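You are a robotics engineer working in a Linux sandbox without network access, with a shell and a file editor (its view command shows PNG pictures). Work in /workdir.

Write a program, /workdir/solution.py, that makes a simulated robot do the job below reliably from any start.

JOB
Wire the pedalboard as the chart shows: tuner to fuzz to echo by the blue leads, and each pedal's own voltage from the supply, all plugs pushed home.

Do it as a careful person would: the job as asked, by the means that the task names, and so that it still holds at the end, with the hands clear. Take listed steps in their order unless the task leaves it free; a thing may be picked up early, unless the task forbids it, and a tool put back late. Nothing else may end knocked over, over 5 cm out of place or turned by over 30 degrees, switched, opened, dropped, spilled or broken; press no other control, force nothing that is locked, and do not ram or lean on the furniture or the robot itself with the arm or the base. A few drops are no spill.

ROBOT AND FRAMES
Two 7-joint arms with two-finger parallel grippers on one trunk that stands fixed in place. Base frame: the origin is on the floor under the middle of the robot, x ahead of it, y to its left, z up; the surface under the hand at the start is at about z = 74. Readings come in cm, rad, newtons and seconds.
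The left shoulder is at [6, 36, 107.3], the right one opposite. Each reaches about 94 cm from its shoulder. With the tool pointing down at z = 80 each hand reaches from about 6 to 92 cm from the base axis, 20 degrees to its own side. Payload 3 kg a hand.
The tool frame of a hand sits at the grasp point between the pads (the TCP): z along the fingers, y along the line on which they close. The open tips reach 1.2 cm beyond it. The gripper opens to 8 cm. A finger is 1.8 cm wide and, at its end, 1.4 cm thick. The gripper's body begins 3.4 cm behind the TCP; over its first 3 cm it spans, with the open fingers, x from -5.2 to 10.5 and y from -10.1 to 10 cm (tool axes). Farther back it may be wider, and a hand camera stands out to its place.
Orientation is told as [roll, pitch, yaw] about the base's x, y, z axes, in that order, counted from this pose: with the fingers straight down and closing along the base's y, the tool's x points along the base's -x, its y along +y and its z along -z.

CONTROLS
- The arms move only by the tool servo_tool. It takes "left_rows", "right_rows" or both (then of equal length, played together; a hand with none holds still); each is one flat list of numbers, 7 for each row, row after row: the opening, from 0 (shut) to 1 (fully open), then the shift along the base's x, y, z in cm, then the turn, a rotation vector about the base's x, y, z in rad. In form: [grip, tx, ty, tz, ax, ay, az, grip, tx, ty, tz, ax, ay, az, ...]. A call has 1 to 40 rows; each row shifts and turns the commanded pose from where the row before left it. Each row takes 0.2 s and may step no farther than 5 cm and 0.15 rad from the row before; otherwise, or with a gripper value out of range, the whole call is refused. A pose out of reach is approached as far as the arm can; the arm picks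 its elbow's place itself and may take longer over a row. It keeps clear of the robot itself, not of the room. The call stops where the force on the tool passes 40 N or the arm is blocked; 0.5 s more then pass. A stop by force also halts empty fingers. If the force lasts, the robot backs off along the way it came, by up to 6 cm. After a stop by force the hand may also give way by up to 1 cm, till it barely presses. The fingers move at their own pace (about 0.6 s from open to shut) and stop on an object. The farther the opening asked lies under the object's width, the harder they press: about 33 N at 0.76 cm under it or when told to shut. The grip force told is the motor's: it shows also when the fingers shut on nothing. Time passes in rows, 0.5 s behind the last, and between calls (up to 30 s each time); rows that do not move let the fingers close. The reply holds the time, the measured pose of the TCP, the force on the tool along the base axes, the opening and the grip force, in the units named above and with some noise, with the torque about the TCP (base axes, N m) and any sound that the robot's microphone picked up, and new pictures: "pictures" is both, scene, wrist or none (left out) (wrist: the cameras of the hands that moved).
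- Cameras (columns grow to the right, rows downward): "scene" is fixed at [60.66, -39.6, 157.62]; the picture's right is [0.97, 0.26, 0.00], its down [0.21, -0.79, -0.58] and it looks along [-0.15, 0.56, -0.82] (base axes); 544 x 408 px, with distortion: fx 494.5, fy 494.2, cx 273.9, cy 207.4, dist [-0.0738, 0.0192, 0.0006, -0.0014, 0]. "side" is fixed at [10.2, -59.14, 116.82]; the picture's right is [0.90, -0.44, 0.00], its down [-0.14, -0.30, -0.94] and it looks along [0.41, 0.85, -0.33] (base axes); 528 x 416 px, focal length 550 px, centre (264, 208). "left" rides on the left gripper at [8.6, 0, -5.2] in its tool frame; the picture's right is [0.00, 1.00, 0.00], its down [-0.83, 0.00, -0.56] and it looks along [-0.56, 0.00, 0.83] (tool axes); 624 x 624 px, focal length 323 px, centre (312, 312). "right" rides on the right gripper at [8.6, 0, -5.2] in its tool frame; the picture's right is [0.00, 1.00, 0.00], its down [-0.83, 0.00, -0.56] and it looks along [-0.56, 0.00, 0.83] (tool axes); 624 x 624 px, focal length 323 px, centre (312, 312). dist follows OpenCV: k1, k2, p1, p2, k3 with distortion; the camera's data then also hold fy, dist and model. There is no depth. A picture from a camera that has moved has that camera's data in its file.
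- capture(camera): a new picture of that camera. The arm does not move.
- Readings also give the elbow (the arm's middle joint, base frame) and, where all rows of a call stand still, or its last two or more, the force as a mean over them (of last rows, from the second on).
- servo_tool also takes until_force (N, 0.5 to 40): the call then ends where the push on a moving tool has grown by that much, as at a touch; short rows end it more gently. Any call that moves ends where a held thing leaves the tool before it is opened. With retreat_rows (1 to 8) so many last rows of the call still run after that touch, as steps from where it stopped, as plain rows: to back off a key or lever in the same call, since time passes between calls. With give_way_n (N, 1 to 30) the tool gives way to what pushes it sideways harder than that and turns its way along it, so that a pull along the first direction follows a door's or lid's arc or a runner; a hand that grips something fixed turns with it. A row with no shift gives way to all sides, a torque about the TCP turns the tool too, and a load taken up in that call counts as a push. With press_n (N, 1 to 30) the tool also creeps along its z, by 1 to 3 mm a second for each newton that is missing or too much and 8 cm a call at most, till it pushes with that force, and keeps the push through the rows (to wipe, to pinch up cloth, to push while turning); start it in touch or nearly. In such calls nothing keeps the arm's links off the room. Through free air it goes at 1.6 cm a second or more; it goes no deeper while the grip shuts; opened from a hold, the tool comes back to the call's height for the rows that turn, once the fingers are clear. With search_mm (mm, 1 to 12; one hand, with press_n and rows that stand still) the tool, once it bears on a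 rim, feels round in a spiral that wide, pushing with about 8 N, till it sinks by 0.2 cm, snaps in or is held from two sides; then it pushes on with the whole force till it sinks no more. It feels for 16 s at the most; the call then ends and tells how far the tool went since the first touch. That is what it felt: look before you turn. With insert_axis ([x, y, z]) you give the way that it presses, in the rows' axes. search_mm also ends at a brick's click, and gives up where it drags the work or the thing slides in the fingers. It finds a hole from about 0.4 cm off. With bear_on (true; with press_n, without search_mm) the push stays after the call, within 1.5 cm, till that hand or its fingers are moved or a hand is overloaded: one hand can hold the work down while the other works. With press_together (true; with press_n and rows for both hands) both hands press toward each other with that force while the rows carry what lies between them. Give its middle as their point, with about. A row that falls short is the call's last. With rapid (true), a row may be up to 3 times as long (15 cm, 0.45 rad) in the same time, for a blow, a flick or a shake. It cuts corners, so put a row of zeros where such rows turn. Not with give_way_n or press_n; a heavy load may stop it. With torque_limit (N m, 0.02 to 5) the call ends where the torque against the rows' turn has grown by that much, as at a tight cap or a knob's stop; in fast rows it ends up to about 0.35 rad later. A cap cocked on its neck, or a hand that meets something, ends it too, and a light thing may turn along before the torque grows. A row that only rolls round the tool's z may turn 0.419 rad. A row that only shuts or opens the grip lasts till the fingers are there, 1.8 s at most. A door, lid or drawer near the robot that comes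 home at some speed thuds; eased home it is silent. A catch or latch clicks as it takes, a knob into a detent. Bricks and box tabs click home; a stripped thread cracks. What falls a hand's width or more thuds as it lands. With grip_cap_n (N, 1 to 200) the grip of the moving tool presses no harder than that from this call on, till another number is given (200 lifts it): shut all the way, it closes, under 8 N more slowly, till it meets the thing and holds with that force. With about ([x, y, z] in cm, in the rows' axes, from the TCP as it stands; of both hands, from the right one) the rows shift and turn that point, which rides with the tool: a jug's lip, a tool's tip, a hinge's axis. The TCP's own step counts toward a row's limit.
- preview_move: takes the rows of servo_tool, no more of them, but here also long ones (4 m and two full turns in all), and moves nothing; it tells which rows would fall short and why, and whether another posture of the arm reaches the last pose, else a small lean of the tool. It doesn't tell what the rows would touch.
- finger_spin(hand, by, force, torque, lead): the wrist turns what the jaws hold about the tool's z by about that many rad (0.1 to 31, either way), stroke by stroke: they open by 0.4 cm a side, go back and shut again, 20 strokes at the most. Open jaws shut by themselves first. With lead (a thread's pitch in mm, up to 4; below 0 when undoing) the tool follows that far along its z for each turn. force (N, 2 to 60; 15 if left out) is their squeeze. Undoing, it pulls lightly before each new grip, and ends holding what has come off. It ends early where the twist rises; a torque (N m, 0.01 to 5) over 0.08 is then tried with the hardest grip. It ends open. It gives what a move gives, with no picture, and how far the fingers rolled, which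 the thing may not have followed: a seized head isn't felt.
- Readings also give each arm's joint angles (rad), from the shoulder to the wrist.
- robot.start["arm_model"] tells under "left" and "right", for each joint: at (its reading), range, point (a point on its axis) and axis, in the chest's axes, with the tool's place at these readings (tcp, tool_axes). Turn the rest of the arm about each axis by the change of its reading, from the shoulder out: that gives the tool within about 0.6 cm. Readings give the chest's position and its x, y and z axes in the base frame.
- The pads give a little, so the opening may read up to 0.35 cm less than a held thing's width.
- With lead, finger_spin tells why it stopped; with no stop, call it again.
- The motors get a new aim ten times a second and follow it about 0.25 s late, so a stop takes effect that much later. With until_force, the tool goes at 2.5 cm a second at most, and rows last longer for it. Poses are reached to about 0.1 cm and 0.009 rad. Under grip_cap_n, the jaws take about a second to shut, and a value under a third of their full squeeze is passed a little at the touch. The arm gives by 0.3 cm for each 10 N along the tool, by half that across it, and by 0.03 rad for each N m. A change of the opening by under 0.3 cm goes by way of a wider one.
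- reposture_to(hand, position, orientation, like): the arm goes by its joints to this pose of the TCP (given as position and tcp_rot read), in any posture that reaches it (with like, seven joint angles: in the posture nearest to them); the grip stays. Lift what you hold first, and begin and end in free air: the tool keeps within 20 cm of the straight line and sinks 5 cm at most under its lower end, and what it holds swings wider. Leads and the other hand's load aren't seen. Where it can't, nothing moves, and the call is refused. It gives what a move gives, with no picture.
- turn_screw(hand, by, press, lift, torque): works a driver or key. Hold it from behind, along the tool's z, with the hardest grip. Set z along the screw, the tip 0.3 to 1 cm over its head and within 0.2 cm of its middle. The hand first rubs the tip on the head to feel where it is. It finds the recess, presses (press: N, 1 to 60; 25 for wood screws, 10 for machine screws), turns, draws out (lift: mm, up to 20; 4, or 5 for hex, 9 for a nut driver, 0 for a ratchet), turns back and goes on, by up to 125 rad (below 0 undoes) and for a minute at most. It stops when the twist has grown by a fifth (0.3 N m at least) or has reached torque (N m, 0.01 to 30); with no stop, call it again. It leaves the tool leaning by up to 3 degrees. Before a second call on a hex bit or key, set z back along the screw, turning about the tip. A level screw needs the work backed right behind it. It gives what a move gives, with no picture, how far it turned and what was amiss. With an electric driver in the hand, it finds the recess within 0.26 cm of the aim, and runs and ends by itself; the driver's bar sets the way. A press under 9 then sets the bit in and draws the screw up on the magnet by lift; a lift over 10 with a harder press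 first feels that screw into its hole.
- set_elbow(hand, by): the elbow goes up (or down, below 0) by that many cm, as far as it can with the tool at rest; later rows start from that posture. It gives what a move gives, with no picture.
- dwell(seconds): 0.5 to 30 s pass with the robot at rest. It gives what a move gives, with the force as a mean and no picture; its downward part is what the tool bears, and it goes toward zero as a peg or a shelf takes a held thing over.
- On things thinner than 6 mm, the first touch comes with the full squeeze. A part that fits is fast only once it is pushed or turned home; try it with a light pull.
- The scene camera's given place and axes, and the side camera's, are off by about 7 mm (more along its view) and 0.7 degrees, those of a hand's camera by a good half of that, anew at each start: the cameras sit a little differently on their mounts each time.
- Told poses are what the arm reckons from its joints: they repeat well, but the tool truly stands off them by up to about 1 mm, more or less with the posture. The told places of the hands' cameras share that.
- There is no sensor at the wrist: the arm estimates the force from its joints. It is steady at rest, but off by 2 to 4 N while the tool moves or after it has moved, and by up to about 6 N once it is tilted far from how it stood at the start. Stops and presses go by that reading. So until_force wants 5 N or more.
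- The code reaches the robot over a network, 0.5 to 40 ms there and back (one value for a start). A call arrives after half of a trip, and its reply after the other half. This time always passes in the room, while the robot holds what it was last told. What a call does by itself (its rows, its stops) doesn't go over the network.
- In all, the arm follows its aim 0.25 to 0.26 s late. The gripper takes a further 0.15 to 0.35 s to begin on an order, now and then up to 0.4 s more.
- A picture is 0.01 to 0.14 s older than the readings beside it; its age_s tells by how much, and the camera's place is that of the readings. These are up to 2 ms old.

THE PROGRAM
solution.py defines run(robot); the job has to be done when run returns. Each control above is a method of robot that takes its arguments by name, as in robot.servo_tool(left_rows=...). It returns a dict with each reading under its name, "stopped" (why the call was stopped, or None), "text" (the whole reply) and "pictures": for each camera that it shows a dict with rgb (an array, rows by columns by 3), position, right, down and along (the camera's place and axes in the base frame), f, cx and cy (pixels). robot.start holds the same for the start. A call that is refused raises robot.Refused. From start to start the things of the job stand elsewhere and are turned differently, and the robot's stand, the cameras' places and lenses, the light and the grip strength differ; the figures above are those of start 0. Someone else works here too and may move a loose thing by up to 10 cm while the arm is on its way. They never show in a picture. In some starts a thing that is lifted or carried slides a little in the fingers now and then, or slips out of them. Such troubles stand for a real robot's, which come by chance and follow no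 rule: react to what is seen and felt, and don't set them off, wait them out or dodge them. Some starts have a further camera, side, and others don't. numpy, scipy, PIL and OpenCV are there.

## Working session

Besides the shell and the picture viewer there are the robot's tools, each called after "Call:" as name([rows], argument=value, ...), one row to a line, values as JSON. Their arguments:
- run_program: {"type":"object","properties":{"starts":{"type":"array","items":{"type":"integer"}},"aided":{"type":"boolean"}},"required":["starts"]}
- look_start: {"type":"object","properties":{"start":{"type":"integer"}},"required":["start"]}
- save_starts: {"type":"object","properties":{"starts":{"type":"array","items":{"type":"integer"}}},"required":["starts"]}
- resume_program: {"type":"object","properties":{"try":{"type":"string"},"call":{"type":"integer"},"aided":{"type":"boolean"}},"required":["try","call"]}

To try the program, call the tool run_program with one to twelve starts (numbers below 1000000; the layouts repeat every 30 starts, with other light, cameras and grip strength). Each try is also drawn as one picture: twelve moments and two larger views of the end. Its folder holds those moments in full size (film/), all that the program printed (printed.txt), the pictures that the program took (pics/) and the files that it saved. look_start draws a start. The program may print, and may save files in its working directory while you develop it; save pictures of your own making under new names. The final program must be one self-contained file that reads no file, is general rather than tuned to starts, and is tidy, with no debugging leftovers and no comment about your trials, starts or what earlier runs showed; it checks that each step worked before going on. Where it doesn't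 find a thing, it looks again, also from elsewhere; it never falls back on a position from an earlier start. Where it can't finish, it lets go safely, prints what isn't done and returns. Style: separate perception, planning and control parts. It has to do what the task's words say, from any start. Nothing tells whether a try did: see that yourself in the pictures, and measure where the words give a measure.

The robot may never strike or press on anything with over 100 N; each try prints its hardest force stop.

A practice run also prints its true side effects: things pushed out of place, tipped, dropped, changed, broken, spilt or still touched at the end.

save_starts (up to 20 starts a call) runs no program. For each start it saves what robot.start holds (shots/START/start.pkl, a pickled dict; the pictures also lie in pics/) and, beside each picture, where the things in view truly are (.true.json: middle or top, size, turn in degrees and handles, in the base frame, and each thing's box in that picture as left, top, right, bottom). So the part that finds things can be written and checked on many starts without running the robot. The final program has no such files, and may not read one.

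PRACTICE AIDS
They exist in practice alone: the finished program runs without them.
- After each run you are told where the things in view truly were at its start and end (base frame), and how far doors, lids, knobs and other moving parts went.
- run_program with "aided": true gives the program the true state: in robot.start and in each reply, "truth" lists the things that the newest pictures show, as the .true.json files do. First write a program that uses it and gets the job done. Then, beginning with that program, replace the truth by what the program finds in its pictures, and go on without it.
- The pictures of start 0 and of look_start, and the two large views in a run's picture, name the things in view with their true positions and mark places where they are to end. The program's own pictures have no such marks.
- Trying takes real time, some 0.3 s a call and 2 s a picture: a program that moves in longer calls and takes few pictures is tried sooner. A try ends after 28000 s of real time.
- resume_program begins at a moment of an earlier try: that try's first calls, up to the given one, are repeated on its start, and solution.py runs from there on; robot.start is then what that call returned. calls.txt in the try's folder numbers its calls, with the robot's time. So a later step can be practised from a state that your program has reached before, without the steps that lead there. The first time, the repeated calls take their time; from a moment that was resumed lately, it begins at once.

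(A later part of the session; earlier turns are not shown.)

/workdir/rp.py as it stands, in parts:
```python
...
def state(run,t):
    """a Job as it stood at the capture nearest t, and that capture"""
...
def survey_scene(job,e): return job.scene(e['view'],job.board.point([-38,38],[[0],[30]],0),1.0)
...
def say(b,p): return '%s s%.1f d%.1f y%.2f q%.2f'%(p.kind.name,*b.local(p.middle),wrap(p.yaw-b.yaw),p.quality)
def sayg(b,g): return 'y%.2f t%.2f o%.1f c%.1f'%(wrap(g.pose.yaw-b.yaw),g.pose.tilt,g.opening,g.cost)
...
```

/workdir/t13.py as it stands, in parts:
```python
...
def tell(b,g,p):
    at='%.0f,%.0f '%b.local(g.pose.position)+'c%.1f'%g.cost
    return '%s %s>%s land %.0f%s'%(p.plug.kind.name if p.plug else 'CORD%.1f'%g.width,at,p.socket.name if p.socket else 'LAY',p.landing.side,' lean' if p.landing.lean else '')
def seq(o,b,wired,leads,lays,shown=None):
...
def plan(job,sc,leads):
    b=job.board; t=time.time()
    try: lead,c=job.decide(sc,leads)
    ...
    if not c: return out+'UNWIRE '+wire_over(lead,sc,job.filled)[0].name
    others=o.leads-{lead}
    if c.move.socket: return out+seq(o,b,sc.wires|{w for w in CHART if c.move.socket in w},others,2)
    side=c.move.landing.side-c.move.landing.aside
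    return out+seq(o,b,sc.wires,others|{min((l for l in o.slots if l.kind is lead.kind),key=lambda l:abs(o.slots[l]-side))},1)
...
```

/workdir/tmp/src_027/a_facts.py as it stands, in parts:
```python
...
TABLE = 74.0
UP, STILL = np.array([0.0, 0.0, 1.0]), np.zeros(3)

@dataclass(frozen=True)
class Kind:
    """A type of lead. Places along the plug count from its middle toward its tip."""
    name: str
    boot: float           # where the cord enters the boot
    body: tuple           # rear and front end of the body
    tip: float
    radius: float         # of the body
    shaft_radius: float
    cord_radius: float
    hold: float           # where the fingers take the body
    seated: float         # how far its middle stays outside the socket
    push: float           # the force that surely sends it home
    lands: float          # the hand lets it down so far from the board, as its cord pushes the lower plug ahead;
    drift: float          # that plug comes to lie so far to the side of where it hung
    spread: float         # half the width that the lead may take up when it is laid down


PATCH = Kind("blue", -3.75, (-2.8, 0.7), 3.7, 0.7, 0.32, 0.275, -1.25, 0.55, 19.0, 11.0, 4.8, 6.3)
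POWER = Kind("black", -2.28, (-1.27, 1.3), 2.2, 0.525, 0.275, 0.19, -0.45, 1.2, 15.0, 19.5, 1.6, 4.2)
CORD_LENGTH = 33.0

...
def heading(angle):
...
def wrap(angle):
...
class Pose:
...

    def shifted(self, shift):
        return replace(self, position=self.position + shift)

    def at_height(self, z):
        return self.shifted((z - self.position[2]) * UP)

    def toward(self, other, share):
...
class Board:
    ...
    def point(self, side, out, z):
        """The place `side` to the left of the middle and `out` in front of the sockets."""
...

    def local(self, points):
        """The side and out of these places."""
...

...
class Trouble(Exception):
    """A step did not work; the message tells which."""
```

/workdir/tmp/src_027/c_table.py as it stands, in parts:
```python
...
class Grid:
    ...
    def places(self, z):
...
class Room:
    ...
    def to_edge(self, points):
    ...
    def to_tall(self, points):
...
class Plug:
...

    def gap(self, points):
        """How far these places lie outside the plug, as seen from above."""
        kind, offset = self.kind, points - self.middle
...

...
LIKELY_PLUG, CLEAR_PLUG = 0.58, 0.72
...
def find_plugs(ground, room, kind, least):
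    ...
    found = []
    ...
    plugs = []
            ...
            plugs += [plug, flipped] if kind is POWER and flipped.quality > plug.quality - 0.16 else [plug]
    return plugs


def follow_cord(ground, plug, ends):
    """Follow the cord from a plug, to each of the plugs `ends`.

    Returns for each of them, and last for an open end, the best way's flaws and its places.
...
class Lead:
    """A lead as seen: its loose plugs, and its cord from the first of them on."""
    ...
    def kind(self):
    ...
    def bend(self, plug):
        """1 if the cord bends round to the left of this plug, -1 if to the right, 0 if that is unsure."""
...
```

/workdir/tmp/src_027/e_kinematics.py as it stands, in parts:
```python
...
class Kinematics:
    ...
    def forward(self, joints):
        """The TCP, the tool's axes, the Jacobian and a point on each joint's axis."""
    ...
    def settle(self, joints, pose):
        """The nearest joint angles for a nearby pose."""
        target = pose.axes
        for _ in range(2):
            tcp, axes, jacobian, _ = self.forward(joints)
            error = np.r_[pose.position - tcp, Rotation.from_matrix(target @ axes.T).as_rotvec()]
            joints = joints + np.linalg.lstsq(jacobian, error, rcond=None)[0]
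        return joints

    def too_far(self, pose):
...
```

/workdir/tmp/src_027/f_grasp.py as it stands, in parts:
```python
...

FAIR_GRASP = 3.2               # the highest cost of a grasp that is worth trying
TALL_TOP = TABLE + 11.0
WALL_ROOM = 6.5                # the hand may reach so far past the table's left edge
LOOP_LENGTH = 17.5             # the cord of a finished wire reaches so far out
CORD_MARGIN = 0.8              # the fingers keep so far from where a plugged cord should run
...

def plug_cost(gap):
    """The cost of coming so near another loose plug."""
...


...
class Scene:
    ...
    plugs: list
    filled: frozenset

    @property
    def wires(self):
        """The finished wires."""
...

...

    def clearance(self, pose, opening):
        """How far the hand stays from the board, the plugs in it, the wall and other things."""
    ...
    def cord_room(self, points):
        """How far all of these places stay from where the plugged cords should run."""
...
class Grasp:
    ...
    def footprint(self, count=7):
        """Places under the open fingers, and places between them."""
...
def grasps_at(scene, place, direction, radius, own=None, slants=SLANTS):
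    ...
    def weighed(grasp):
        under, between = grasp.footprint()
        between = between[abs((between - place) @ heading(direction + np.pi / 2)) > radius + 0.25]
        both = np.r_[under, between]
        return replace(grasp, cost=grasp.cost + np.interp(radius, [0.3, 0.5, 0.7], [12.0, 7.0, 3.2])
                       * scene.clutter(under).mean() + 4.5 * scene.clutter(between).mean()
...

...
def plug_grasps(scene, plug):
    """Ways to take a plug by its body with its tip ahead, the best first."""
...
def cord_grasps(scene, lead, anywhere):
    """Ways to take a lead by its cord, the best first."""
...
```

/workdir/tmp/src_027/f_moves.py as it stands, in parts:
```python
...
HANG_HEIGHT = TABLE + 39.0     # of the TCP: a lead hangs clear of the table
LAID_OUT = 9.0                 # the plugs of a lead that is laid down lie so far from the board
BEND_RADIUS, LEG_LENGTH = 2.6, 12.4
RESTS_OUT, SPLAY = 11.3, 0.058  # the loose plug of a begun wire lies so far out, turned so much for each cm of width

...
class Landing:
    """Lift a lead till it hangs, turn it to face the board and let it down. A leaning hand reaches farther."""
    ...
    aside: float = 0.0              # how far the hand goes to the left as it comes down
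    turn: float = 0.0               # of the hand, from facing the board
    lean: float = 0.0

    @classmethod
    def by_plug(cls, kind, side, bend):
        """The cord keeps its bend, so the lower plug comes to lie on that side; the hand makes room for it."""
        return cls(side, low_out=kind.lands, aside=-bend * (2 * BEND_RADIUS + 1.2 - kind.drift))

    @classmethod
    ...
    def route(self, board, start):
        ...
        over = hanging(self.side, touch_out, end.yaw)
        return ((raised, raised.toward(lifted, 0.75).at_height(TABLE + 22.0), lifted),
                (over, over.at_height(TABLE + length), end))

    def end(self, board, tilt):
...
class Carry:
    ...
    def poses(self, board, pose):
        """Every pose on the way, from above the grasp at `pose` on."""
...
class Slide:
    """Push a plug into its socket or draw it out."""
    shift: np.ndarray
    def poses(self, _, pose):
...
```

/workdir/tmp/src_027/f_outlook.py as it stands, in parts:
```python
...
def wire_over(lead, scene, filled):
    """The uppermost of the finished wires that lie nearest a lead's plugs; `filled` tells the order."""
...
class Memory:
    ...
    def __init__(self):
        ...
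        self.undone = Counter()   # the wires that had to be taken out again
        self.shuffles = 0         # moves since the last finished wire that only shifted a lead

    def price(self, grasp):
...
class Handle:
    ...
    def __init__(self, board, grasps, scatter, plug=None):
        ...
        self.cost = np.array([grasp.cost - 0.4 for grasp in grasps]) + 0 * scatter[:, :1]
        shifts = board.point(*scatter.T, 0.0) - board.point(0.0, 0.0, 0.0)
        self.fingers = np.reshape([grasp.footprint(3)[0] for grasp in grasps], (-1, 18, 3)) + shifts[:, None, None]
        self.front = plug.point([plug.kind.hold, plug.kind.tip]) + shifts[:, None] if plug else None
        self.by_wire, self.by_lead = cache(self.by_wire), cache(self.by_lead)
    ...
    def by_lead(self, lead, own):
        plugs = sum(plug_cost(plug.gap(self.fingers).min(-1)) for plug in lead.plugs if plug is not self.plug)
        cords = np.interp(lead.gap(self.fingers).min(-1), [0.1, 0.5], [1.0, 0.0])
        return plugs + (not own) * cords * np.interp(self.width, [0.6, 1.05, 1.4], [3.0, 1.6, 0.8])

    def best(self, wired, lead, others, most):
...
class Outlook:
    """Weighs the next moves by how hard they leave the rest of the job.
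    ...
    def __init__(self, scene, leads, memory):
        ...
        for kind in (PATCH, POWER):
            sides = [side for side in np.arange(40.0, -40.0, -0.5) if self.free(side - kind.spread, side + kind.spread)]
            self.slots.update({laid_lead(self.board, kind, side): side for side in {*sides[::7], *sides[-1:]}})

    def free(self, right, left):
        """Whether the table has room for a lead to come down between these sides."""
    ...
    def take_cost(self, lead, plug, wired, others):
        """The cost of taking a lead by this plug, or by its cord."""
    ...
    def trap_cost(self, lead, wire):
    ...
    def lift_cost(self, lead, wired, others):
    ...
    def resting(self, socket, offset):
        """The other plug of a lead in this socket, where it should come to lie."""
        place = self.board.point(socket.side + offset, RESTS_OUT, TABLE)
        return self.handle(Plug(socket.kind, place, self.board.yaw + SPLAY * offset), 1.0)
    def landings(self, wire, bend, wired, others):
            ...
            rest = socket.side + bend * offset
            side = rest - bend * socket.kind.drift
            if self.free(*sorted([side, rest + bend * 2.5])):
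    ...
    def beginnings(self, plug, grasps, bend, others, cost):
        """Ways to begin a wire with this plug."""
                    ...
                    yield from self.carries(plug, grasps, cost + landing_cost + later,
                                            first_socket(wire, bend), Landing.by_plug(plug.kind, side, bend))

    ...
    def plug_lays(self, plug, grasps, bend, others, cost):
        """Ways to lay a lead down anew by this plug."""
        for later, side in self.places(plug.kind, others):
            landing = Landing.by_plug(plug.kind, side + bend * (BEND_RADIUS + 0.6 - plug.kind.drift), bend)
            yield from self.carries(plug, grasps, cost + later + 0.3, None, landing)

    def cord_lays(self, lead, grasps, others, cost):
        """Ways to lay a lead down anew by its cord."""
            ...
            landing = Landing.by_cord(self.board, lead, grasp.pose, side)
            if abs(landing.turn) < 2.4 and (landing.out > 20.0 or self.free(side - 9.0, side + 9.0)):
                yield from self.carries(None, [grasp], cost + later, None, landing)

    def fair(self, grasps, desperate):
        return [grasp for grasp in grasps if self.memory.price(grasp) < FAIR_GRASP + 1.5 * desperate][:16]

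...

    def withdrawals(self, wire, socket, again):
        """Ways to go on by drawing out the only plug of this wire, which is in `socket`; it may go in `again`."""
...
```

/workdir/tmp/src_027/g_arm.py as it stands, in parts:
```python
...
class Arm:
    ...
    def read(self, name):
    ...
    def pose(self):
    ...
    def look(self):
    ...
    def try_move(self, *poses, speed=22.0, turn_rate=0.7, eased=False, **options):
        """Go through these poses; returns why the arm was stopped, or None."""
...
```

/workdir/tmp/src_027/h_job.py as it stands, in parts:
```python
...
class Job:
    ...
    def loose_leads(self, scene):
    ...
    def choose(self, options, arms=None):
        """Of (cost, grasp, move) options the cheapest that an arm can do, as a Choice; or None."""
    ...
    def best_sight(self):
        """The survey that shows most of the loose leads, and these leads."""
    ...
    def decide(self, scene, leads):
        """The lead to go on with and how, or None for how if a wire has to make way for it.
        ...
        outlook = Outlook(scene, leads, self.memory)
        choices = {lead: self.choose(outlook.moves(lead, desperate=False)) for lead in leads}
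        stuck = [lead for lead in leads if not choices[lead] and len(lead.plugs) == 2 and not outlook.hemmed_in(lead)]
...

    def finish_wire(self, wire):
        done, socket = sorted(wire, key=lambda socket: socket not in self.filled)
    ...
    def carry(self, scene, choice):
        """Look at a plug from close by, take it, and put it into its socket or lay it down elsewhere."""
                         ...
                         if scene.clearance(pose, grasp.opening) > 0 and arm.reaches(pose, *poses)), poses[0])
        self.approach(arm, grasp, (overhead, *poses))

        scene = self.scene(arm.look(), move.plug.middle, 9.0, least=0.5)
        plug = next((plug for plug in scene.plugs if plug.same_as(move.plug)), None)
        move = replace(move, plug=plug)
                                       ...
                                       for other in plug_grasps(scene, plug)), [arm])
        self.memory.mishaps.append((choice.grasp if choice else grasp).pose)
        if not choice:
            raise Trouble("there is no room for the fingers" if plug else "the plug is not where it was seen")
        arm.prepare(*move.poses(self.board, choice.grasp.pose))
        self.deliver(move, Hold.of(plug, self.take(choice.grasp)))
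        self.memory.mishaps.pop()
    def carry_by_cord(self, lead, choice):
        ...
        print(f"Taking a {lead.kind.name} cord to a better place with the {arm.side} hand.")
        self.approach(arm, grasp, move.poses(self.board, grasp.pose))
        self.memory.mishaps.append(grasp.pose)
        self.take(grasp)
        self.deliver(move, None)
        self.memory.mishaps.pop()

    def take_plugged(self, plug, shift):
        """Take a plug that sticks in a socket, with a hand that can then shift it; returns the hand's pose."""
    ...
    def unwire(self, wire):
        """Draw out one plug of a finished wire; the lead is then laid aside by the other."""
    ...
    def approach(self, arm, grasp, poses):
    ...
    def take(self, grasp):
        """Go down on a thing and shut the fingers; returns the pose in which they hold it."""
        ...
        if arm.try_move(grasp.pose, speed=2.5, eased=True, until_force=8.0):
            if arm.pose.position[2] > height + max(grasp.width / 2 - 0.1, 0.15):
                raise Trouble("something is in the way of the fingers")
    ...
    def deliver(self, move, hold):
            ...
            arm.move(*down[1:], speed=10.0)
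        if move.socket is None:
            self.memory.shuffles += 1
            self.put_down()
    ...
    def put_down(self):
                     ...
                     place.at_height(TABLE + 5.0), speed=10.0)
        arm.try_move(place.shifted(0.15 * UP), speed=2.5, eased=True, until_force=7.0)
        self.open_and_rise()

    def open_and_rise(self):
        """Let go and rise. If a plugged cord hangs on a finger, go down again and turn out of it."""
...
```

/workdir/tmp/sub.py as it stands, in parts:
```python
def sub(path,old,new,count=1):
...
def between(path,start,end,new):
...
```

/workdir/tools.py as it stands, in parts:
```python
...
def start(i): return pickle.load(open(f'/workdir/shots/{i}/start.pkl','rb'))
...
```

View /workdir/tmp/a.png

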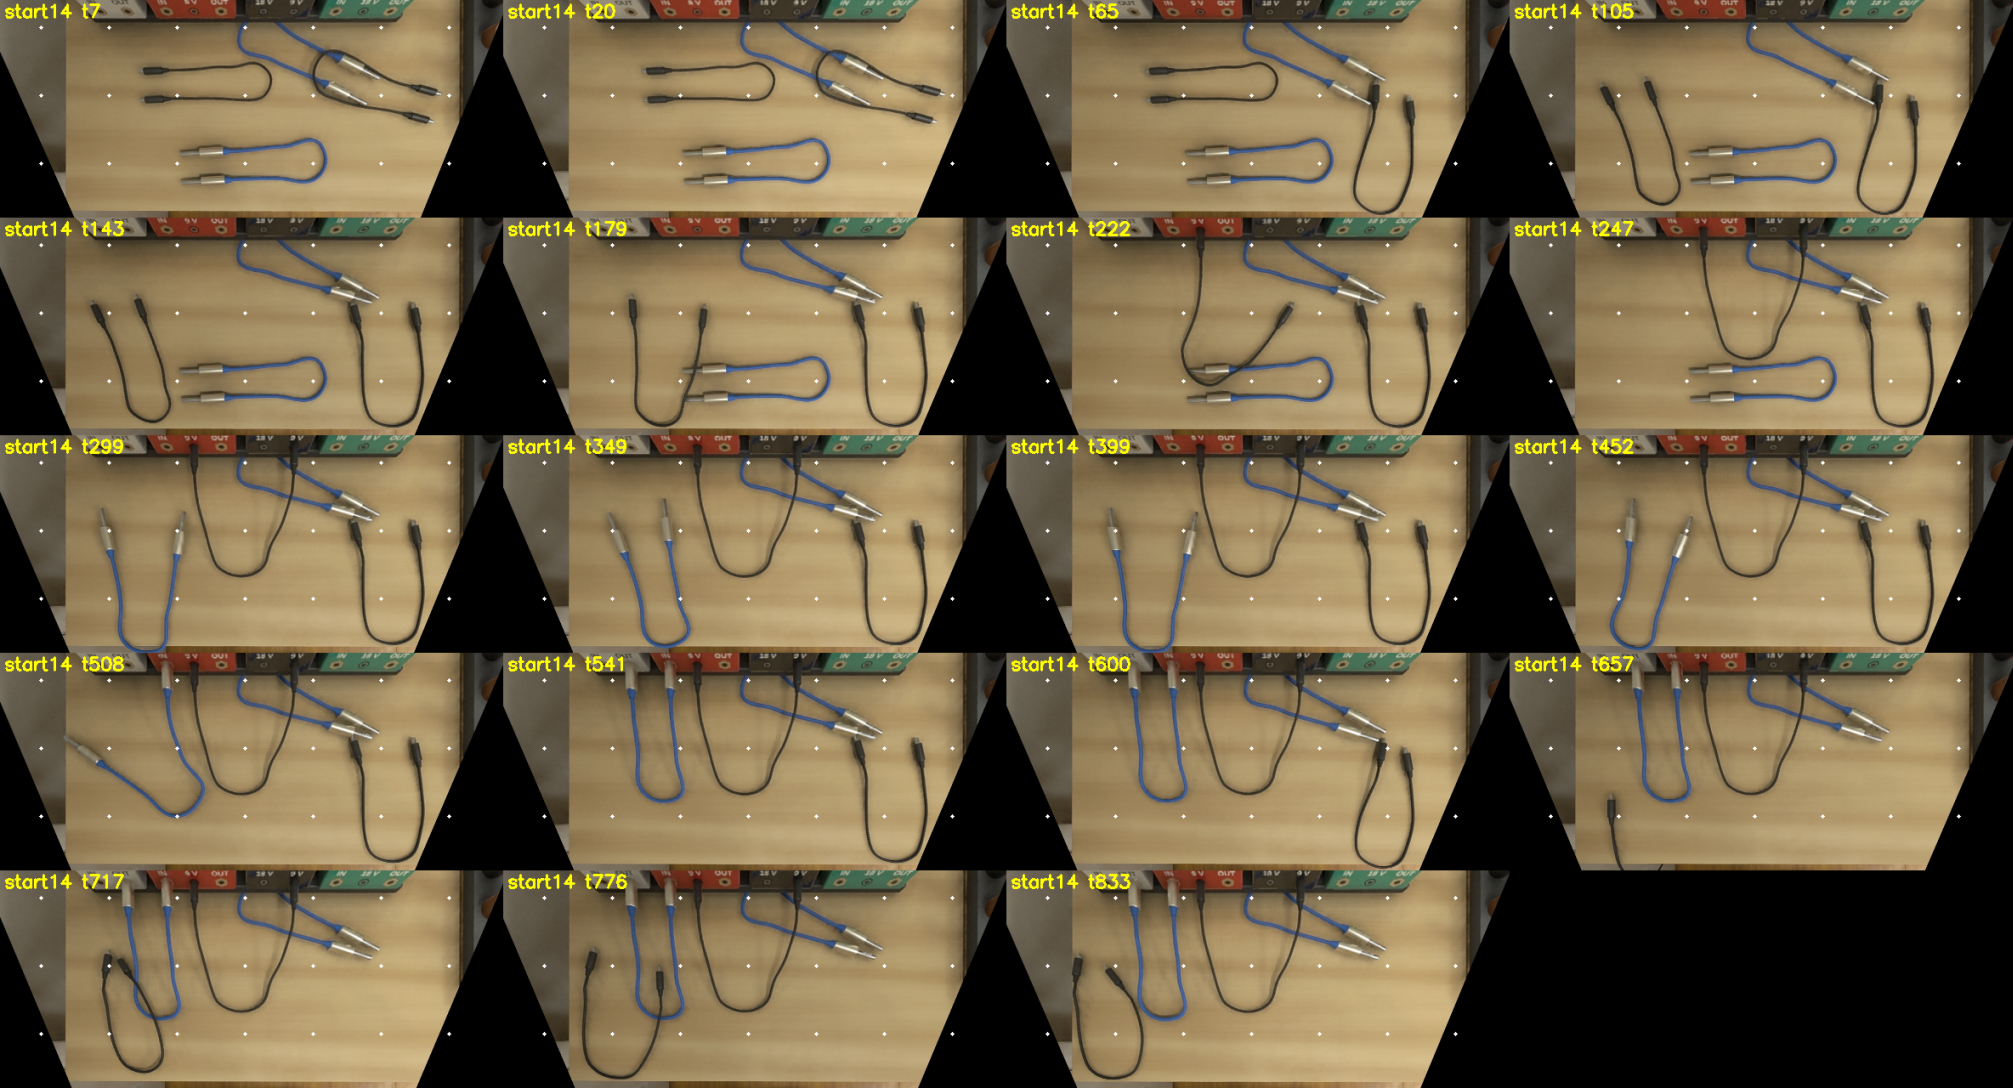

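```bash
cd /workdir && cat > tmp/e30.py <<'EOF'
from sub import *
# 1 settle
sub('e_kinematics.py','''        target = pose.axes
        for _ in range(2):
            tcp, axes, jacobian, _ = self.forward(joints)
            error = np.r_[pose.position - tcp, Rotation.from_matrix(target @ axes.T).as_rotvec()]
            joints = joints + np.linalg.lstsq(jacobian, error, rcond=None)[0]
        return joints
''','''        for _ in range(5):
            tcp, axes, jacobian, _ = self.forward(joints)
            error = np.r_[pose.position - tcp, Rotation.from_matrix(pose.axes @ axes.T).as_rotvec()]
            step = np.linalg.lstsq(jacobian, error, rcond=None)[0]
            joints = joints + step
            if abs(step).max() < 0.04:
                break
        return joints
''')
# 2 arc descent
sub('a_facts.py','''    lands: float          # the hand lets it down so far from the board, as its cord pushes the lower plug ahead;
    drift: float          # that plug comes to lie so far to the side of where it hung
    spread: float         # half the width that the lead may take up when it is laid down


PATCH = Kind("blue", -3.75, (-2.8, 0.7), 3.7, 0.7, 0.32, 0.275, -1.25, 0.55, 19.0, 11.0, 4.8, 6.3)
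POWER = Kind("black", -2.28, (-1.27, 1.3), 2.2, 0.525, 0.275, 0.19, -0.45, 1.2, 15.0, 19.5, 1.6, 4.2)
''','''    fall: Fall


PATCH = Kind("blue", -3.75, (-2.8, 0.7), 3.7, 0.7, 0.32, 0.275, -1.25, 0.55, 19.0, Fall(11.0, 0.0, 11.3, 4.8, 6.3))
POWER = Kind("black", -2.28, (-1.27, 1.3), 2.2, 0.525, 0.275, 0.19, -0.45, 1.2, 15.0, Fall(19.5, 3.0, 13.5, 1.6, 4.2))
''')
sub('a_facts.py','''@dataclass(frozen=True)
class Kind:''','''@dataclass(frozen=True)
class Fall:
    """How a lead that hangs by one plug comes down on the table. Its cord pushes the lower plug ahead."""
    hand_out: float       # the hand ends so far from the board,
    bow: float            # on a way that bows outward by so much;
    plug_out: float       # the lower plug then lies so far from the board,
    drift: float          # and so far to the side of where it hung
    spread: float         # half the width that the lead may take up


@dataclass(frozen=True)
class Kind:''')
sub('f_moves.py','''RESTS_OUT, SPLAY = 11.3, 0.058  # the loose plug of a begun wire lies so far out, turned so much for each cm of width''',
'''SPLAY = 0.058                  # the loose plug of a begun wire lies turned by so much for each cm of width''')
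sub('f_moves.py','''    turn: float = 0.0               # of the hand, from facing the board
''','''    bow: float = 0.0                # how far its way down bows outward
    turn: float = 0.0               # of the hand, from facing the board
''')
sub('f_moves.py','''    def by_plug(cls, kind, side, bend):
        """The cord keeps its bend, so the lower plug comes to lie on that side; the hand makes room for it."""
        return cls(side, low_out=kind.lands, aside=-bend * (2 * BEND_RADIUS + 1.2 - kind.drift))
''','''    def by_plug(cls, fall, side, bend):
        """The cord keeps its bend, so the lower plug comes to lie on that side; the hand makes room for it."""
        return cls(side, low_out=fall.hand_out, aside=-bend * (2 * BEND_RADIUS + 1.2 - fall.drift), bow=fall.bow)
''')
sub('f_moves.py','''        return ((raised, raised.toward(lifted, 0.75).at_height(TABLE + 22.0), lifted),
                (over, over.at_height(TABLE + length), end))
''','''        touch = over.at_height(TABLE + length)
        return ((raised, raised.toward(lifted, 0.75).at_height(TABLE + 22.0), lifted),
                (over, touch, touch.toward(end, 0.5).shifted(-self.bow * heading(board.yaw)), end))
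''')
sub('f_moves.py','''    """Push a plug into its socket or draw it out."""''','''    """Push a plug into its socket, draw it out, or drag a lead over the table."""''')
sub('f_outlook.py','self.free(side - kind.spread, side + kind.spread)]','\n                     self.free(side - kind.fall.spread, side + kind.fall.spread)]')
sub('f_outlook.py','np.arange(40.0, -40.0, -0.5) if \n                     self.free','np.arange(40.0, -40.0, -0.5)\n                     if self.free')
sub('f_outlook.py','socket.side + offset, RESTS_OUT, TABLE','socket.side + offset, socket.kind.fall.plug_out, TABLE')
sub('f_outlook.py','bend * socket.kind.drift','bend * socket.kind.fall.drift')
sub('f_outlook.py','Landing.by_plug(plug.kind, side, bend))','Landing.by_plug(plug.kind.fall, side, bend))')
sub('f_outlook.py','''        for later, side in self.places(plug.kind, others):
            landing = Landing.by_plug(plug.kind, side + bend * (BEND_RADIUS + 0.6 - plug.kind.drift), bend)
''','''        fall = replace(plug.kind.fall, bow=0.5 * plug.kind.fall.bow)
        for later, side in self.places(plug.kind, others):
            landing = Landing.by_plug(fall, side + bend * (BEND_RADIUS + 0.6 - fall.drift), bend)
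''')
# 3 cord lays
sub('f_outlook.py','''            if abs(landing.turn) < 2.4 and (landing.out > 20.0 or self.free(side - 9.0, side + 9.0)):
''','''            if abs(landing.turn) < 2.4 and landing.out > 17.0 and self.free(landing.side - 4.0, landing.side + 6.5):
''')
# 4 drags
sub('c_table.py','''    def gap(self, points):
        """How far these places lie outside the lead, as seen from above."""''','''    def shifted(self, shift):
        return Lead(tuple(replace(plug, middle=plug.middle + shift) for plug in self.plugs), self.cord + shift[:2])

    def gap(self, points):
        """How far these places lie outside the lead, as seen from above."""''')
between('f_outlook.py','    def fair(self, grasps, desperate):','    def withdrawals(','''    def fair(self, grasps, leeway=0.0):
        return [grasp for grasp in grasps if self.memory.price(grasp) < FAIR_GRASP + leeway][:16]

    def moves(self, lead, leeway=0.0):
        """All ways to go on by lifting this lead."""
        others = self.leads - {lead}
        scene, cost = replace(self.scene, others=others), self.lift_cost(lead, self.wired, others)
        for plug in lead.plugs:
            if grasps := self.fair(plug_grasps(scene, plug), leeway):
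                yield from self.beginnings(plug, grasps, lead.bend(plug), others, cost)
                yield from self.plug_lays(plug, grasps, lead.bend(plug) or 1, others, cost)
        if grasps := self.fair(cord_grasps(scene, lead, anywhere=False), leeway):
            yield from self.cord_lays(lead, grasps, others, cost)

    def drags(self, lead):
        """Ways to drag a lead by its cord to where one of its plugs can be taken."""
        scene, others = self.scene, self.leads - {lead}
        grasps = self.fair(cord_grasps(replace(scene, others=others), lead, anywhere=True), 0.8)
        for side, out in product((-9.0, -4.5, 0.0, 4.5, 9.0), (-4.0, 0.0, 4.0, 8.0, 12.0)):
            shift = self.board.shift(side, out)
            moved = lead.shifted(shift)
            plugs = np.array([plug.point([lead.kind.boot, lead.kind.tip]) for plug in moved.plugs])
            if not shift.any() or min(scene.room.to_edge(plugs).min(), scene.room.to_tall(plugs).min()) < 3.0:
                continue
            takes = [self.take_cost(moved, plug, self.wired, others) for plug in moved.plugs]
            cost = (min(takes) + 0.05 * sum(takes) + self.lift_cost(moved, self.wired, others)
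                    + 0.06 * np.hypot(side, out) + 8.0 * np.mean(scene.room.to_edge(moved.cord) < 0.0))
            for grasp in grasps if min(takes) < 2 * FAIR_GRASP else []:
                way = [grasp.pose.shifted(share * shift) for share in np.linspace(0.2, 1.0, 5)]
                if all(scene.clearance(pose, grasp.opening) > 0.3 and scene.room.to_edge(pose.position) > 2.0
                       and scene.cord_room(replace(grasp, pose=pose).footprint(3)[0]) > CORD_MARGIN for pose in way):
                    yield cost, grasp, Slide(shift + DRAG_HEIGHT * UP)

    def waits(self, lead):
        """Whether a lead that cannot be taken now should get free once the other loose leads are gone."""
        hemmed_in = any(other.gap(lead.spine).min() < 2.0 for other in self.leads - {lead})
        alone = min(self.take_cost(lead, plug, self.wired, frozenset()) for plug in (*lead.plugs, None))
        return hemmed_in and alone < FAIR_GRASP - 0.5 or lead.plugs[0].quality < CLEAR_PLUG

    def trapped(self, lead):
        return any(self.trap_cost(lead, wire) for wire in self.wired)

''')
sub('f_outlook.py','shifts = board.point(*scatter.T, 0.0) - board.point(0.0, 0.0, 0.0)','shifts = board.shift(*scatter.T)')
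sub('a_facts.py','''    def local(self, points):''','''    def shift(self, side, out):
        return self.point(side, out, 0.0) - self.point(0.0, 0.0, 0.0)

    def local(self, points):''')
sub('f_moves.py','''LAID_OUT = 9.0 ''','''DRAG_HEIGHT = 1.5              # the fingers pass so high over the table when they drag a lead
LAID_OUT = 9.0 ''')
between('h_job.py','        choices = {lead: self.choose(outlook.moves(lead, desperate','    def finish_wire(','''        choices = {lead: choice for lead in leads if (choice := self.choose(outlook.moves(lead)))}
        stuck = [lead for lead in leads if lead not in choices and not (choices and outlook.waits(lead))]
        for lead in stuck:
            drag = self.memory.drags < 3 and self.choose(outlook.drags(lead))
            if choice := drag or self.choose(outlook.moves(lead, LEEWAY)):
                return lead, choice
        for lead in stuck:
            if scene.wires and sum(self.memory.undone.values()) < 4 and (outlook.trapped(lead) or not choices):
                return lead, None
        if not choices:
            self.memory.drags = 0
            raise Trouble("no loose lead can be taken")
        return min(choices.items(), key=lambda pair: pair[1].cost)

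    def begin_wire(self):
        scene, leads = self.best_sight()
        lead, choice = self.decide(scene, leads)
        if choice is None:
            return self.unwire(wire_over(lead, scene, self.filled))
        if isinstance(choice.move, Slide):
            return self.drag(lead, choice)
        others = [other for other in leads if other is not lead]
        self.strangers = [plug for other in others if len(other.plugs) == 2
                          for plug in other.plugs if plug.kind is lead.kind]
        return self.carry(replace(scene, others=others), choice) if choice.move.plug else self.carry_by_cord(lead, choice)

''')
sub('h_job.py','''    def take_plugged(''','''    def drag(self, lead, choice):
        _, arm, grasp, move = choice
        print(f"Dragging a {lead.kind.name} lead into the open with the {arm.side} hand.")
        self.memory.drags += 1
        self.memory.mishaps.append(grasp.pose)
        self.approach(arm, grasp, move.poses(self.board, grasp.pose))
        start, self.put_back = self.take(grasp), None
        if arm.try_move(start.shifted(0.2 * move.shift + 0.8 * DRAG_HEIGHT * UP), start.shifted(move.shift),
                        speed=2.5, until_force=8.0):
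            self.board_doubted = True
            raise Trouble("the lead is caught or has slipped out")
        self.open_and_rise()
        self.memory.mishaps.pop()

    def take_plugged(''')
sub('f_outlook.py','''        self.shuffles = 0         # moves since the last finished wire that only shifted a lead
''','''        self.shuffles = 0         # how often a lead was only laid down elsewhere since the last finished wire
        self.drags = 0            # how often one was dragged since one was lifted
''')
sub('h_job.py','''        if move.socket is None:
            self.memory.shuffles += 1''','''        self.memory.drags = 0
        if move.socket is None:
            self.memory.shuffles += 1''')
sub('f_grasp.py','''FAIR_GRASP = 3.2               # the highest cost of a grasp that is worth trying
''','''FAIR_GRASP = 3.2               # the highest cost of a grasp that is worth trying
LEEWAY = 1.5                   # so much more is taken where there is no other way
''')
sub('h_job.py','FAIR_GRASP + 1.5','FAIR_GRASP + LEEWAY')
# 5
sub('h_job.py','max(grasp.width / 2 - 0.1, 0.15)','max(grasp.width / 2 - 0.1, 0.35)')
sub('h_job.py','''        arm.try_move(place.shifted(0.15 * UP), speed=2.5, eased=True, until_force=7.0)
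''','''        if arm.try_move(place.shifted(0.15 * UP), speed=2.5, eased=True, until_force=7.0):
            arm.try_move(arm.pose.shifted(0.4 * UP))
''')
sub('h_job.py','''        self.approach(arm, grasp, (overhead, *poses))

        scene = self.scene(arm.look(), move.plug.middle, 9.0, least=0.5)
''','''        self.memory.mishaps.append(grasp.pose)
        self.approach(arm, grasp, (overhead, *poses))

        scene = replace(self.scene(arm.look(), move.plug.middle, 9.0, least=0.5), others=scene.others)
''')
sub('h_job.py','''        self.memory.mishaps.append((choice.grasp if choice else grasp).pose)
        if not choice:
            raise Trouble("there is no room for the fingers" if plug else "the plug is not where it was seen")
''','''        if not choice:
            raise Trouble("there is no room for the fingers" if plug else "the plug is not where it was seen")
        self.memory.mishaps[-1] = choice.grasp.pose
''')
sub('h_job.py','''        self.approach(arm, grasp, move.poses(self.board, grasp.pose))
        self.memory.mishaps.append(grasp.pose)
        self.take(grasp)
''','''        self.memory.mishaps.append(grasp.pose)
        self.approach(arm, grasp, move.poses(self.board, grasp.pose))
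        self.take(grasp)
''')
# 6 foreign cords
sub('f_grasp.py','''    filled: frozenset

    @property''','''    filled: frozenset
    others: tuple = ()    # the loose leads that are to be left alone

    @property''')
sub('f_grasp.py','''def plug_cost(gap):''','''def pinch_cost(gap):
    """The cost of shutting the fingers with another lead so near the space between them."""
    return np.interp(gap, [-0.05, 0.25], [2.0, 0.0])


def plug_cost(gap):''')
sub('f_grasp.py','''        under, between = grasp.footprint()
''','''        under, between = grasp.footprint()
        pinch = sum(pinch_cost(other.gap(between).min()) for other in scene.others if other.gap(place) < 4.0)
''')
sub('f_grasp.py','''cost=grasp.cost + np.interp(radius, [0.3, 0.5, 0.7]''','''cost=grasp.cost + pinch + np.interp(radius, [0.3, 0.5, 0.7]''')
sub('f_outlook.py','''        self.fingers = np.reshape([grasp.footprint(3)[0] for grasp in grasps], (-1, 18, 3)) + shifts[:, None, None]
''','''        footprints = np.reshape([grasp.footprint(3) for grasp in grasps], (-1, 2, 18, 3))
        self.fingers, self.between = (footprints[:, part] + shifts[:, None, None] for part in (0, 1))
''')
sub('f_outlook.py','''        cords = np.interp(lead.gap(self.fingers).min(-1), [0.1, 0.5], [1.0, 0.0])
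        return plugs + (not own) * cords * np.interp(self.width, [0.6, 1.05, 1.4], [3.0, 1.6, 0.8])
''','''        if own:
            return plugs
        under = np.interp(lead.gap(self.fingers).min(-1), [0.1, 0.5], [1.0, 0.0])
        return (plugs + under * np.interp(self.width, [0.6, 1.05, 1.4], [3.0, 1.6, 0.8])
                + 0.7 * pinch_cost(lead.gap(self.between).min(-1)))
''')
EOF
PYTHONPATH=tmp:$PYTHONPATH python tmp/e30.py && python build.py dev.py && python - <<'EOF'
import re
s=open('/workdir/t13.py').read()
s=s.replace("""    return '%s %s>%s land""","""    if isinstance(p,Slide): return 'DRAG %s y%.1f by %.0f,%.0f'%(at,wrap(g.pose.yaw-b.yaw),*b.local(b.origin+p.shift))
    return '%s %s>%s land""")
s=s.replace("    others=o.leads-{lead}\n    if c.move.socket","    others=o.leads-{lead}\n    if isinstance(c.move,Slide): return out\n    if c.move.socket")
open('/workdir/t13.py','w').write(s)
EOF
time python t13.py
```

```text
0 u2u2a2a2 L20 R-25 l 5.0 CORD0.6 -8,12 c0.5>LAY land 16 7s | lay(8,12)>-25[0.0 0.0] B-1(18,9)[0.0 1.0 0.8] A+1(13,17)[0.0 1.6 0.9] C+1(-17,15)[0.0 0.3 0.6] D-1(-22,9)[0.1 0.0 0.1]
1 u2u2a2a2 L20 R-27 l 9.3 CORD0.6 3,6 c1.7>LAY land 15 6s | lay(U-10,17)>-18[0.1 0.0] B-1(17,9)[0.0 2.0 0.1] D-1(9,10)[1.4 1.6 1.5] C+1(-21,9)[0.0 0.0 0.6] A+1(16,18)[0.0 0.3 0.3]
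2 u2u2a2a2 L24 R-22 l 4.3 CORD0.6 -3,15 c0.6>LAY land -17 7s | B-1(-14,9)[0.0 1.0 0.7] C+1(-11,20)[0.0 2.2 0.5] D-1(25,12)[0.0 0.0 0.1] A+1(23,18)[0.0 0.0 0.1]
3 u2u2?a2a2 L21 R-26 l 7.1 CORD0.6 -9,19 c0.2>LAY land 18 7s | lay(-20,20)>-21[0.0 1.8] C-1(5,12)[0.0 0.0 0.5] B-1(13,20)[0.0 0.3 0.3] D-1(-18,9)[0.0 0.0 0.1] A+1(16,9)[0.0 0.0 0.1]
4 u2u2a2a2 L20 R-28 l 7.6 CORD0.4 -6,14 c0.5>LAY land 10 7s | C-1(-18,13)[0.0 0.0 0.5] B-1(-28,3)[0.6 0.0 0.3] D-1(12,9)[0.1 1.1 0.1] A+1(19,11)[0.0 0.4 0.3]
5 u2u2a2a2 L24 R-22 l 8.4 black 22,10 c0.5>LAY land -20 7s | A+1(17,15)[1.6 0.0 1.3] lay(U5,6)>22[0.1 0.0] C-1(-9,12)[0.0 0.0 0.5] B-1(24,9)[0.0 0.0 0.3] D-1(-20,9)[0.2 0.0 0.1]
6 u2u2a2a2 L26 R-21 l 3.4 blue -14,12 c0.0>echo in land -3 7s | lay(20,16)>16[0.0 0.0] C+1(-11,20)[0.0 1.0 0.1] D-1(26,5)[0.2 0.0 0.1] A+1(14,9)[0.0 0.0 0.1]
7 u2u2a2a2 L23 R-24 l 4.8 CORD0.4 -0,8 c0.7>LAY land 20 10s | A-1(11,21)[0.0 0.0 1.3] B+1(-25,11)[0.2 0.0 0.1] C+1(-24,23)[0.0 0.0 0.6] D-1(22,9)[0.0 0.1 0.1]
8 u2u2a2a2 L16 R-30 l 5.9 CORD0.6 1,8 c0.5>LAY land -28 8s | lay(-20,14)>-18[0.0 0.0] C-1(4,14)[0.0 0.0 0.5] B-1(15,20)[0.0 0.0 0.3] D-1(-16,9)[0.1 0.0 0.1] A+1(-30,9)[0.1 0.0 0.7]
9 u2u2a2a2 L30 R-16 l 9.1 black -9,19 c0.4>LAY land 32 9s | B+1(-9,12)[0.1 0.0 0.9] D-1(15,8)[0.7 1.6 0.5] A+1(23,12)[0.0 0.0 0.5] C+1(27,9)[0.0 0.0 0.6]
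11 u2u2a2a2 L22 R-24 l 7.7 CORD0.6 -3,6 c0.7>LAY land -19 7s | lay(20,15)>20[0.0 0.0] C-1(10,8)[1.0 0.0 0.5] B-1(-15,9)[0.0 1.0 0.6] D-1(-24,13)[0.0 0.0 0.1] A+1(18,9)[0.0 0.0 0.1]
14 u2u2a2a2 L21 R-26 l 5.6 DRAG -8,7 c3.5 y0.5 by -5,12 7s | 
15 u2u2a2a2 L25 R-22 l 6.8 black -6,23 c1.2>supply 9 V land 1 7s | B-1(-13,8)[0.2 0.8 0.3] D-1(20,9)[0.7 1.6 0.1] A+1(23,19)[0.0 0.0 0.1]
16 u2u2a2a1? L26 R-20 l 11.0 CORD0.6 -0,7 c0.1>LAY land -13 7s | A-1(12,19)[0.0 0.0 2.5] lay(-4,19)>2[0.0 2.2] C-1(5,9)[0.0 0.0 0.5] B-1(-11,9)[0.0 0.0 0.3] D-1(29,10)[0.0 1.6 0.1]
19 u2u2a2a2 L27 R-20 l 10.5 CORD0.6 -2,11 c0.2>LAY land 23 8s | lay(U2,6)>-14[0.1 0.0] C+1(-5,18)[0.0 0.0 0.5] B-1(-11,9)[0.0 0.0 0.3] A+1(19,9)[0.0 1.0 0.5] D-1(24,7)[0.2 2.3 0.1]
20 u2u2a2a2 L22 R-25 l 7.5 CORD0.6 5,11 c0.3>LAY land -19 8s | C-1(18,9)[1.7 0.0 0.7] B-1(-16,9)[0.0 1.0 1.3] D-1(-25,16)[0.0 0.4 0.1] A+1(21,13)[0.0 0.0 0.1]
21 u2u2a2a2? L18 R-29 l 6.1 blue -25,7 c0.7>echo in land -8 8s | D-1(-25,11)[0.1 0.0 0.5] lay(11,11)>-20[1.0 0.1] A+1(18,14)[0.0 0.0 0.9] C+1(-23,9)[0.1 0.0 0.6]
23 u2u2a2a2 L20 R-28 l 7.7 blue -16,10 c0.5>LAY land -19 6s | B+1(8,13)[0.8 0.0 0.5] C+1(17,10)[0.6 0.0 0.1] A+1(-20,9)[0.0 0.0 0.7] D-1(-28,3)[0.8 1.5 0.1]
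25 u2u2a2a2 L21 R-25 r 7.9 CORD0.6 1,7 c0.5>LAY land -25 7s | lay(16,13)>21[0.0 0.0] A-1(5,19)[0.0 0.3 1.3] C-1(-17,16)[0.0 0.0 0.5] B-1(-20,9)[0.1 0.0 0.3] D-1(24,9)[0.4 0.0 0.1]
26 u2u2a2a2 L28 R-19 l 9.5 CORD0.6 1,8 c0.3>LAY land -16 8s | lay(24,15)>25[0.0 0.0] C-1(-8,16)[0.7 1.8 0.5] B-1(-14,9)[0.2 0.0 0.3] D-1(16,10)[0.2 1.8 0.1] A+1(22,9)[0.0 0.0 0.1]
29 u2u2a2a2 L22 R-25 l 8.1 CORD0.4 0,6 c1.2>LAY land 17 8s | A-1(11,16)[0.0 1.8 1.3] B+1(-19,13)[0.3 0.0 0.1] C+1(-24,22)[0.0 0.6 0.6] D-1(22,9)[0.0 0.4 0.1]
real	1m51.367s
user	3m32.332s
sys	0m0.628s
```

```bash
cd /workdir && cat > tmp/e31.py <<'EOF'
from sub import *
sub('f_outlook.py','def drags(self, lead):','def drags(self, lead, leeway):')
sub('f_outlook.py','lead, anywhere=True), 0.8)','lead, anywhere=True), leeway)')
sub('h_job.py','self.choose(outlook.drags(lead))','self.choose(outlook.drags(lead, 0.0 if choices else LEEWAY))')
EOF
PYTHONPATH=tmp:$PYTHONPATH python tmp/e31.py && python build.py dev.py && python t13.py 14 027_start14:65 027_start14:143 027_start14:247 027_start14:541 027_start14:833; grep -n "Unplug" runs/027_start6/printed.txt
```

```text
14 a2a2u2u2 L21 R-26 l 19.6 black -25,13 c0.3>LAY land 23 7s | lay(U-4,8)>-24[0.1 0.0] B+1(-14,9)[12.0 0.1 0.1] C+1(18,9)[0.0 0.0 0.6] A+1(6,18)[0.4 0.9 0.5] D-1(-22,9)[0.6 0.0 0.1]
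027_start14:65 a2a2u2u2 L20 R-26 l 4.8 DRAG -8,7 c2.4 y0.3 by 5,4 7s | 
027_start14:143 a2a2u2u2 L20 R-26 l 17.4 CORD0.4 13,26 c0.5>LAY land 13 8s | B+1(-15,7)[12.0 0.0 0.1] C+1(11,9)[0.0 0.0 0.6] A+1(6,18)[0.5 1.1 0.5] D-1(-16,10)[0.0 0.1 0.1]
027_start14:247 a2u2u2 L20 R-26 None 4s | UNWIRE fuzz 9 V
027_start14:541 a2u1?u1? L20 R-26 None 2s | UNWIRE fuzz 9 V
027_start14:833 a2u1?u1? L20 R-26 None 2s | UNWIRE fuzz 9 V
4:155 Unplugging fuzz out to make way for another lead.
8:276 Unplugging fuzz out to make way for another lead.
```

```bash
cd /workdir && cat > tmp/d14.py <<'EOF'
import sys; sys.path.insert(0,'/workdir')
from rp import *
for a in sys.argv[1:]:
    run,t=a.split(':'); job,e=state(run,float(t)); sc=survey_scene(job,e); b=job.board; leads=job.loose_leads(sc)
    o=Outlook(sc,leads,job.memory)
    for l in leads:
        if l.kind is PATCH:
            others=o.leads-{l}
            G=cord_grasps(replace(sc,others=others),l,True)
            print([say(b,p) for p in l.plugs],['%.0f,%.0f '%b.local(g.pose.position)+sayg(b,g) for g in G[:5]])
            for side,out in ((0,4),(0,8),(0,12),(4.5,8),(9,8)):
                m=l.shifted(b.shift(side,out)); print('  ',side,out,[round(o.take_cost(m,p,o.wired,others),1) for p in m.plugs],round(o.lift_cost(m,o.wired,others),1))
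EOF
python tmp/d14.py 027_start14:143 027_start14:247
```

```text
['blue s5.8 d22.6 y1.64 q0.77', 'blue s6.1 d18.4 y1.62 q0.83'] ['-12,19 y0.13 t0.00 o1.9 c0.2', '-12,19 y-0.05 t0.00 o2.2 c0.3', '-12,19 y-0.22 t0.00 o2.5 c0.3', '-12,20 y-0.23 t0.00 o1.9 c0.3', '-12,20 y-0.41 t0.00 o2.2 c0.4']
   0 4 [0.0, 1.6] 0.1
   0 8 [0.7, 1.6] 0.1
   0 12 [12.0, 1.9] 0.1
   4.5 8 [0.9, 1.7] 0.1
   9 8 [0.9, 3.6] 1.1
['blue s-16.4 d6.0 y-2.04 q0.86', 'blue s-15.1 d7.4 y-1.85 q0.85'] ['-0,3 y0.06 t0.26 o4.3 c4.1', '-9,6 y0.42 t0.26 o3.6 c4.7']
   0 4 [12.0, 4.1] 1.0
   0 8 [8.1, 2.7] 1.0
   0 12 [6.6, 3.1] 2.0
   4.5 8 [4.5, 5.5] 0.0
   9 8 [4.4, 3.9] 0.0
['blue s6.1 d18.4 y1.62 q0.82', 'blue s5.8 d22.6 y1.64 q0.77'] ['-12,20 y-0.10 t0.00 o1.9 c0.1', '-12,20 y0.07 t0.00 o2.2 c0.1', '-11,21 y2.74 t0.00 o1.9 c0.2', '-11,21 y-0.40 t0.00 o1.9 c0.2', '-12,20 y-2.90 t0.00 o2.5 c0.2']
   0 4 [1.6, 0.1] 0.0
   0 8 [1.6, 0.8] 0.0
   0 12 [1.9, 16.0] 0.0
   4.5 8 [1.6, 1.0] 0.0
   9 8 [1.6, 1.0] 0.0
['blue s-16.4 d6.0 y-2.05 q0.86', 'blue s-15.1 d7.4 y-1.86 q0.84'] ['-0,4 y0.15 t0.26 o4.3 c3.4']
   0 4 [16.0, 5.3] 2.6
   0 8 [8.6, 2.8] 2.6
   0 12 [6.7, 3.1] 3.6
   4.5 8 [4.9, 6.4] 1.6
   9 8 [8.4, 11.7] 1.6
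```

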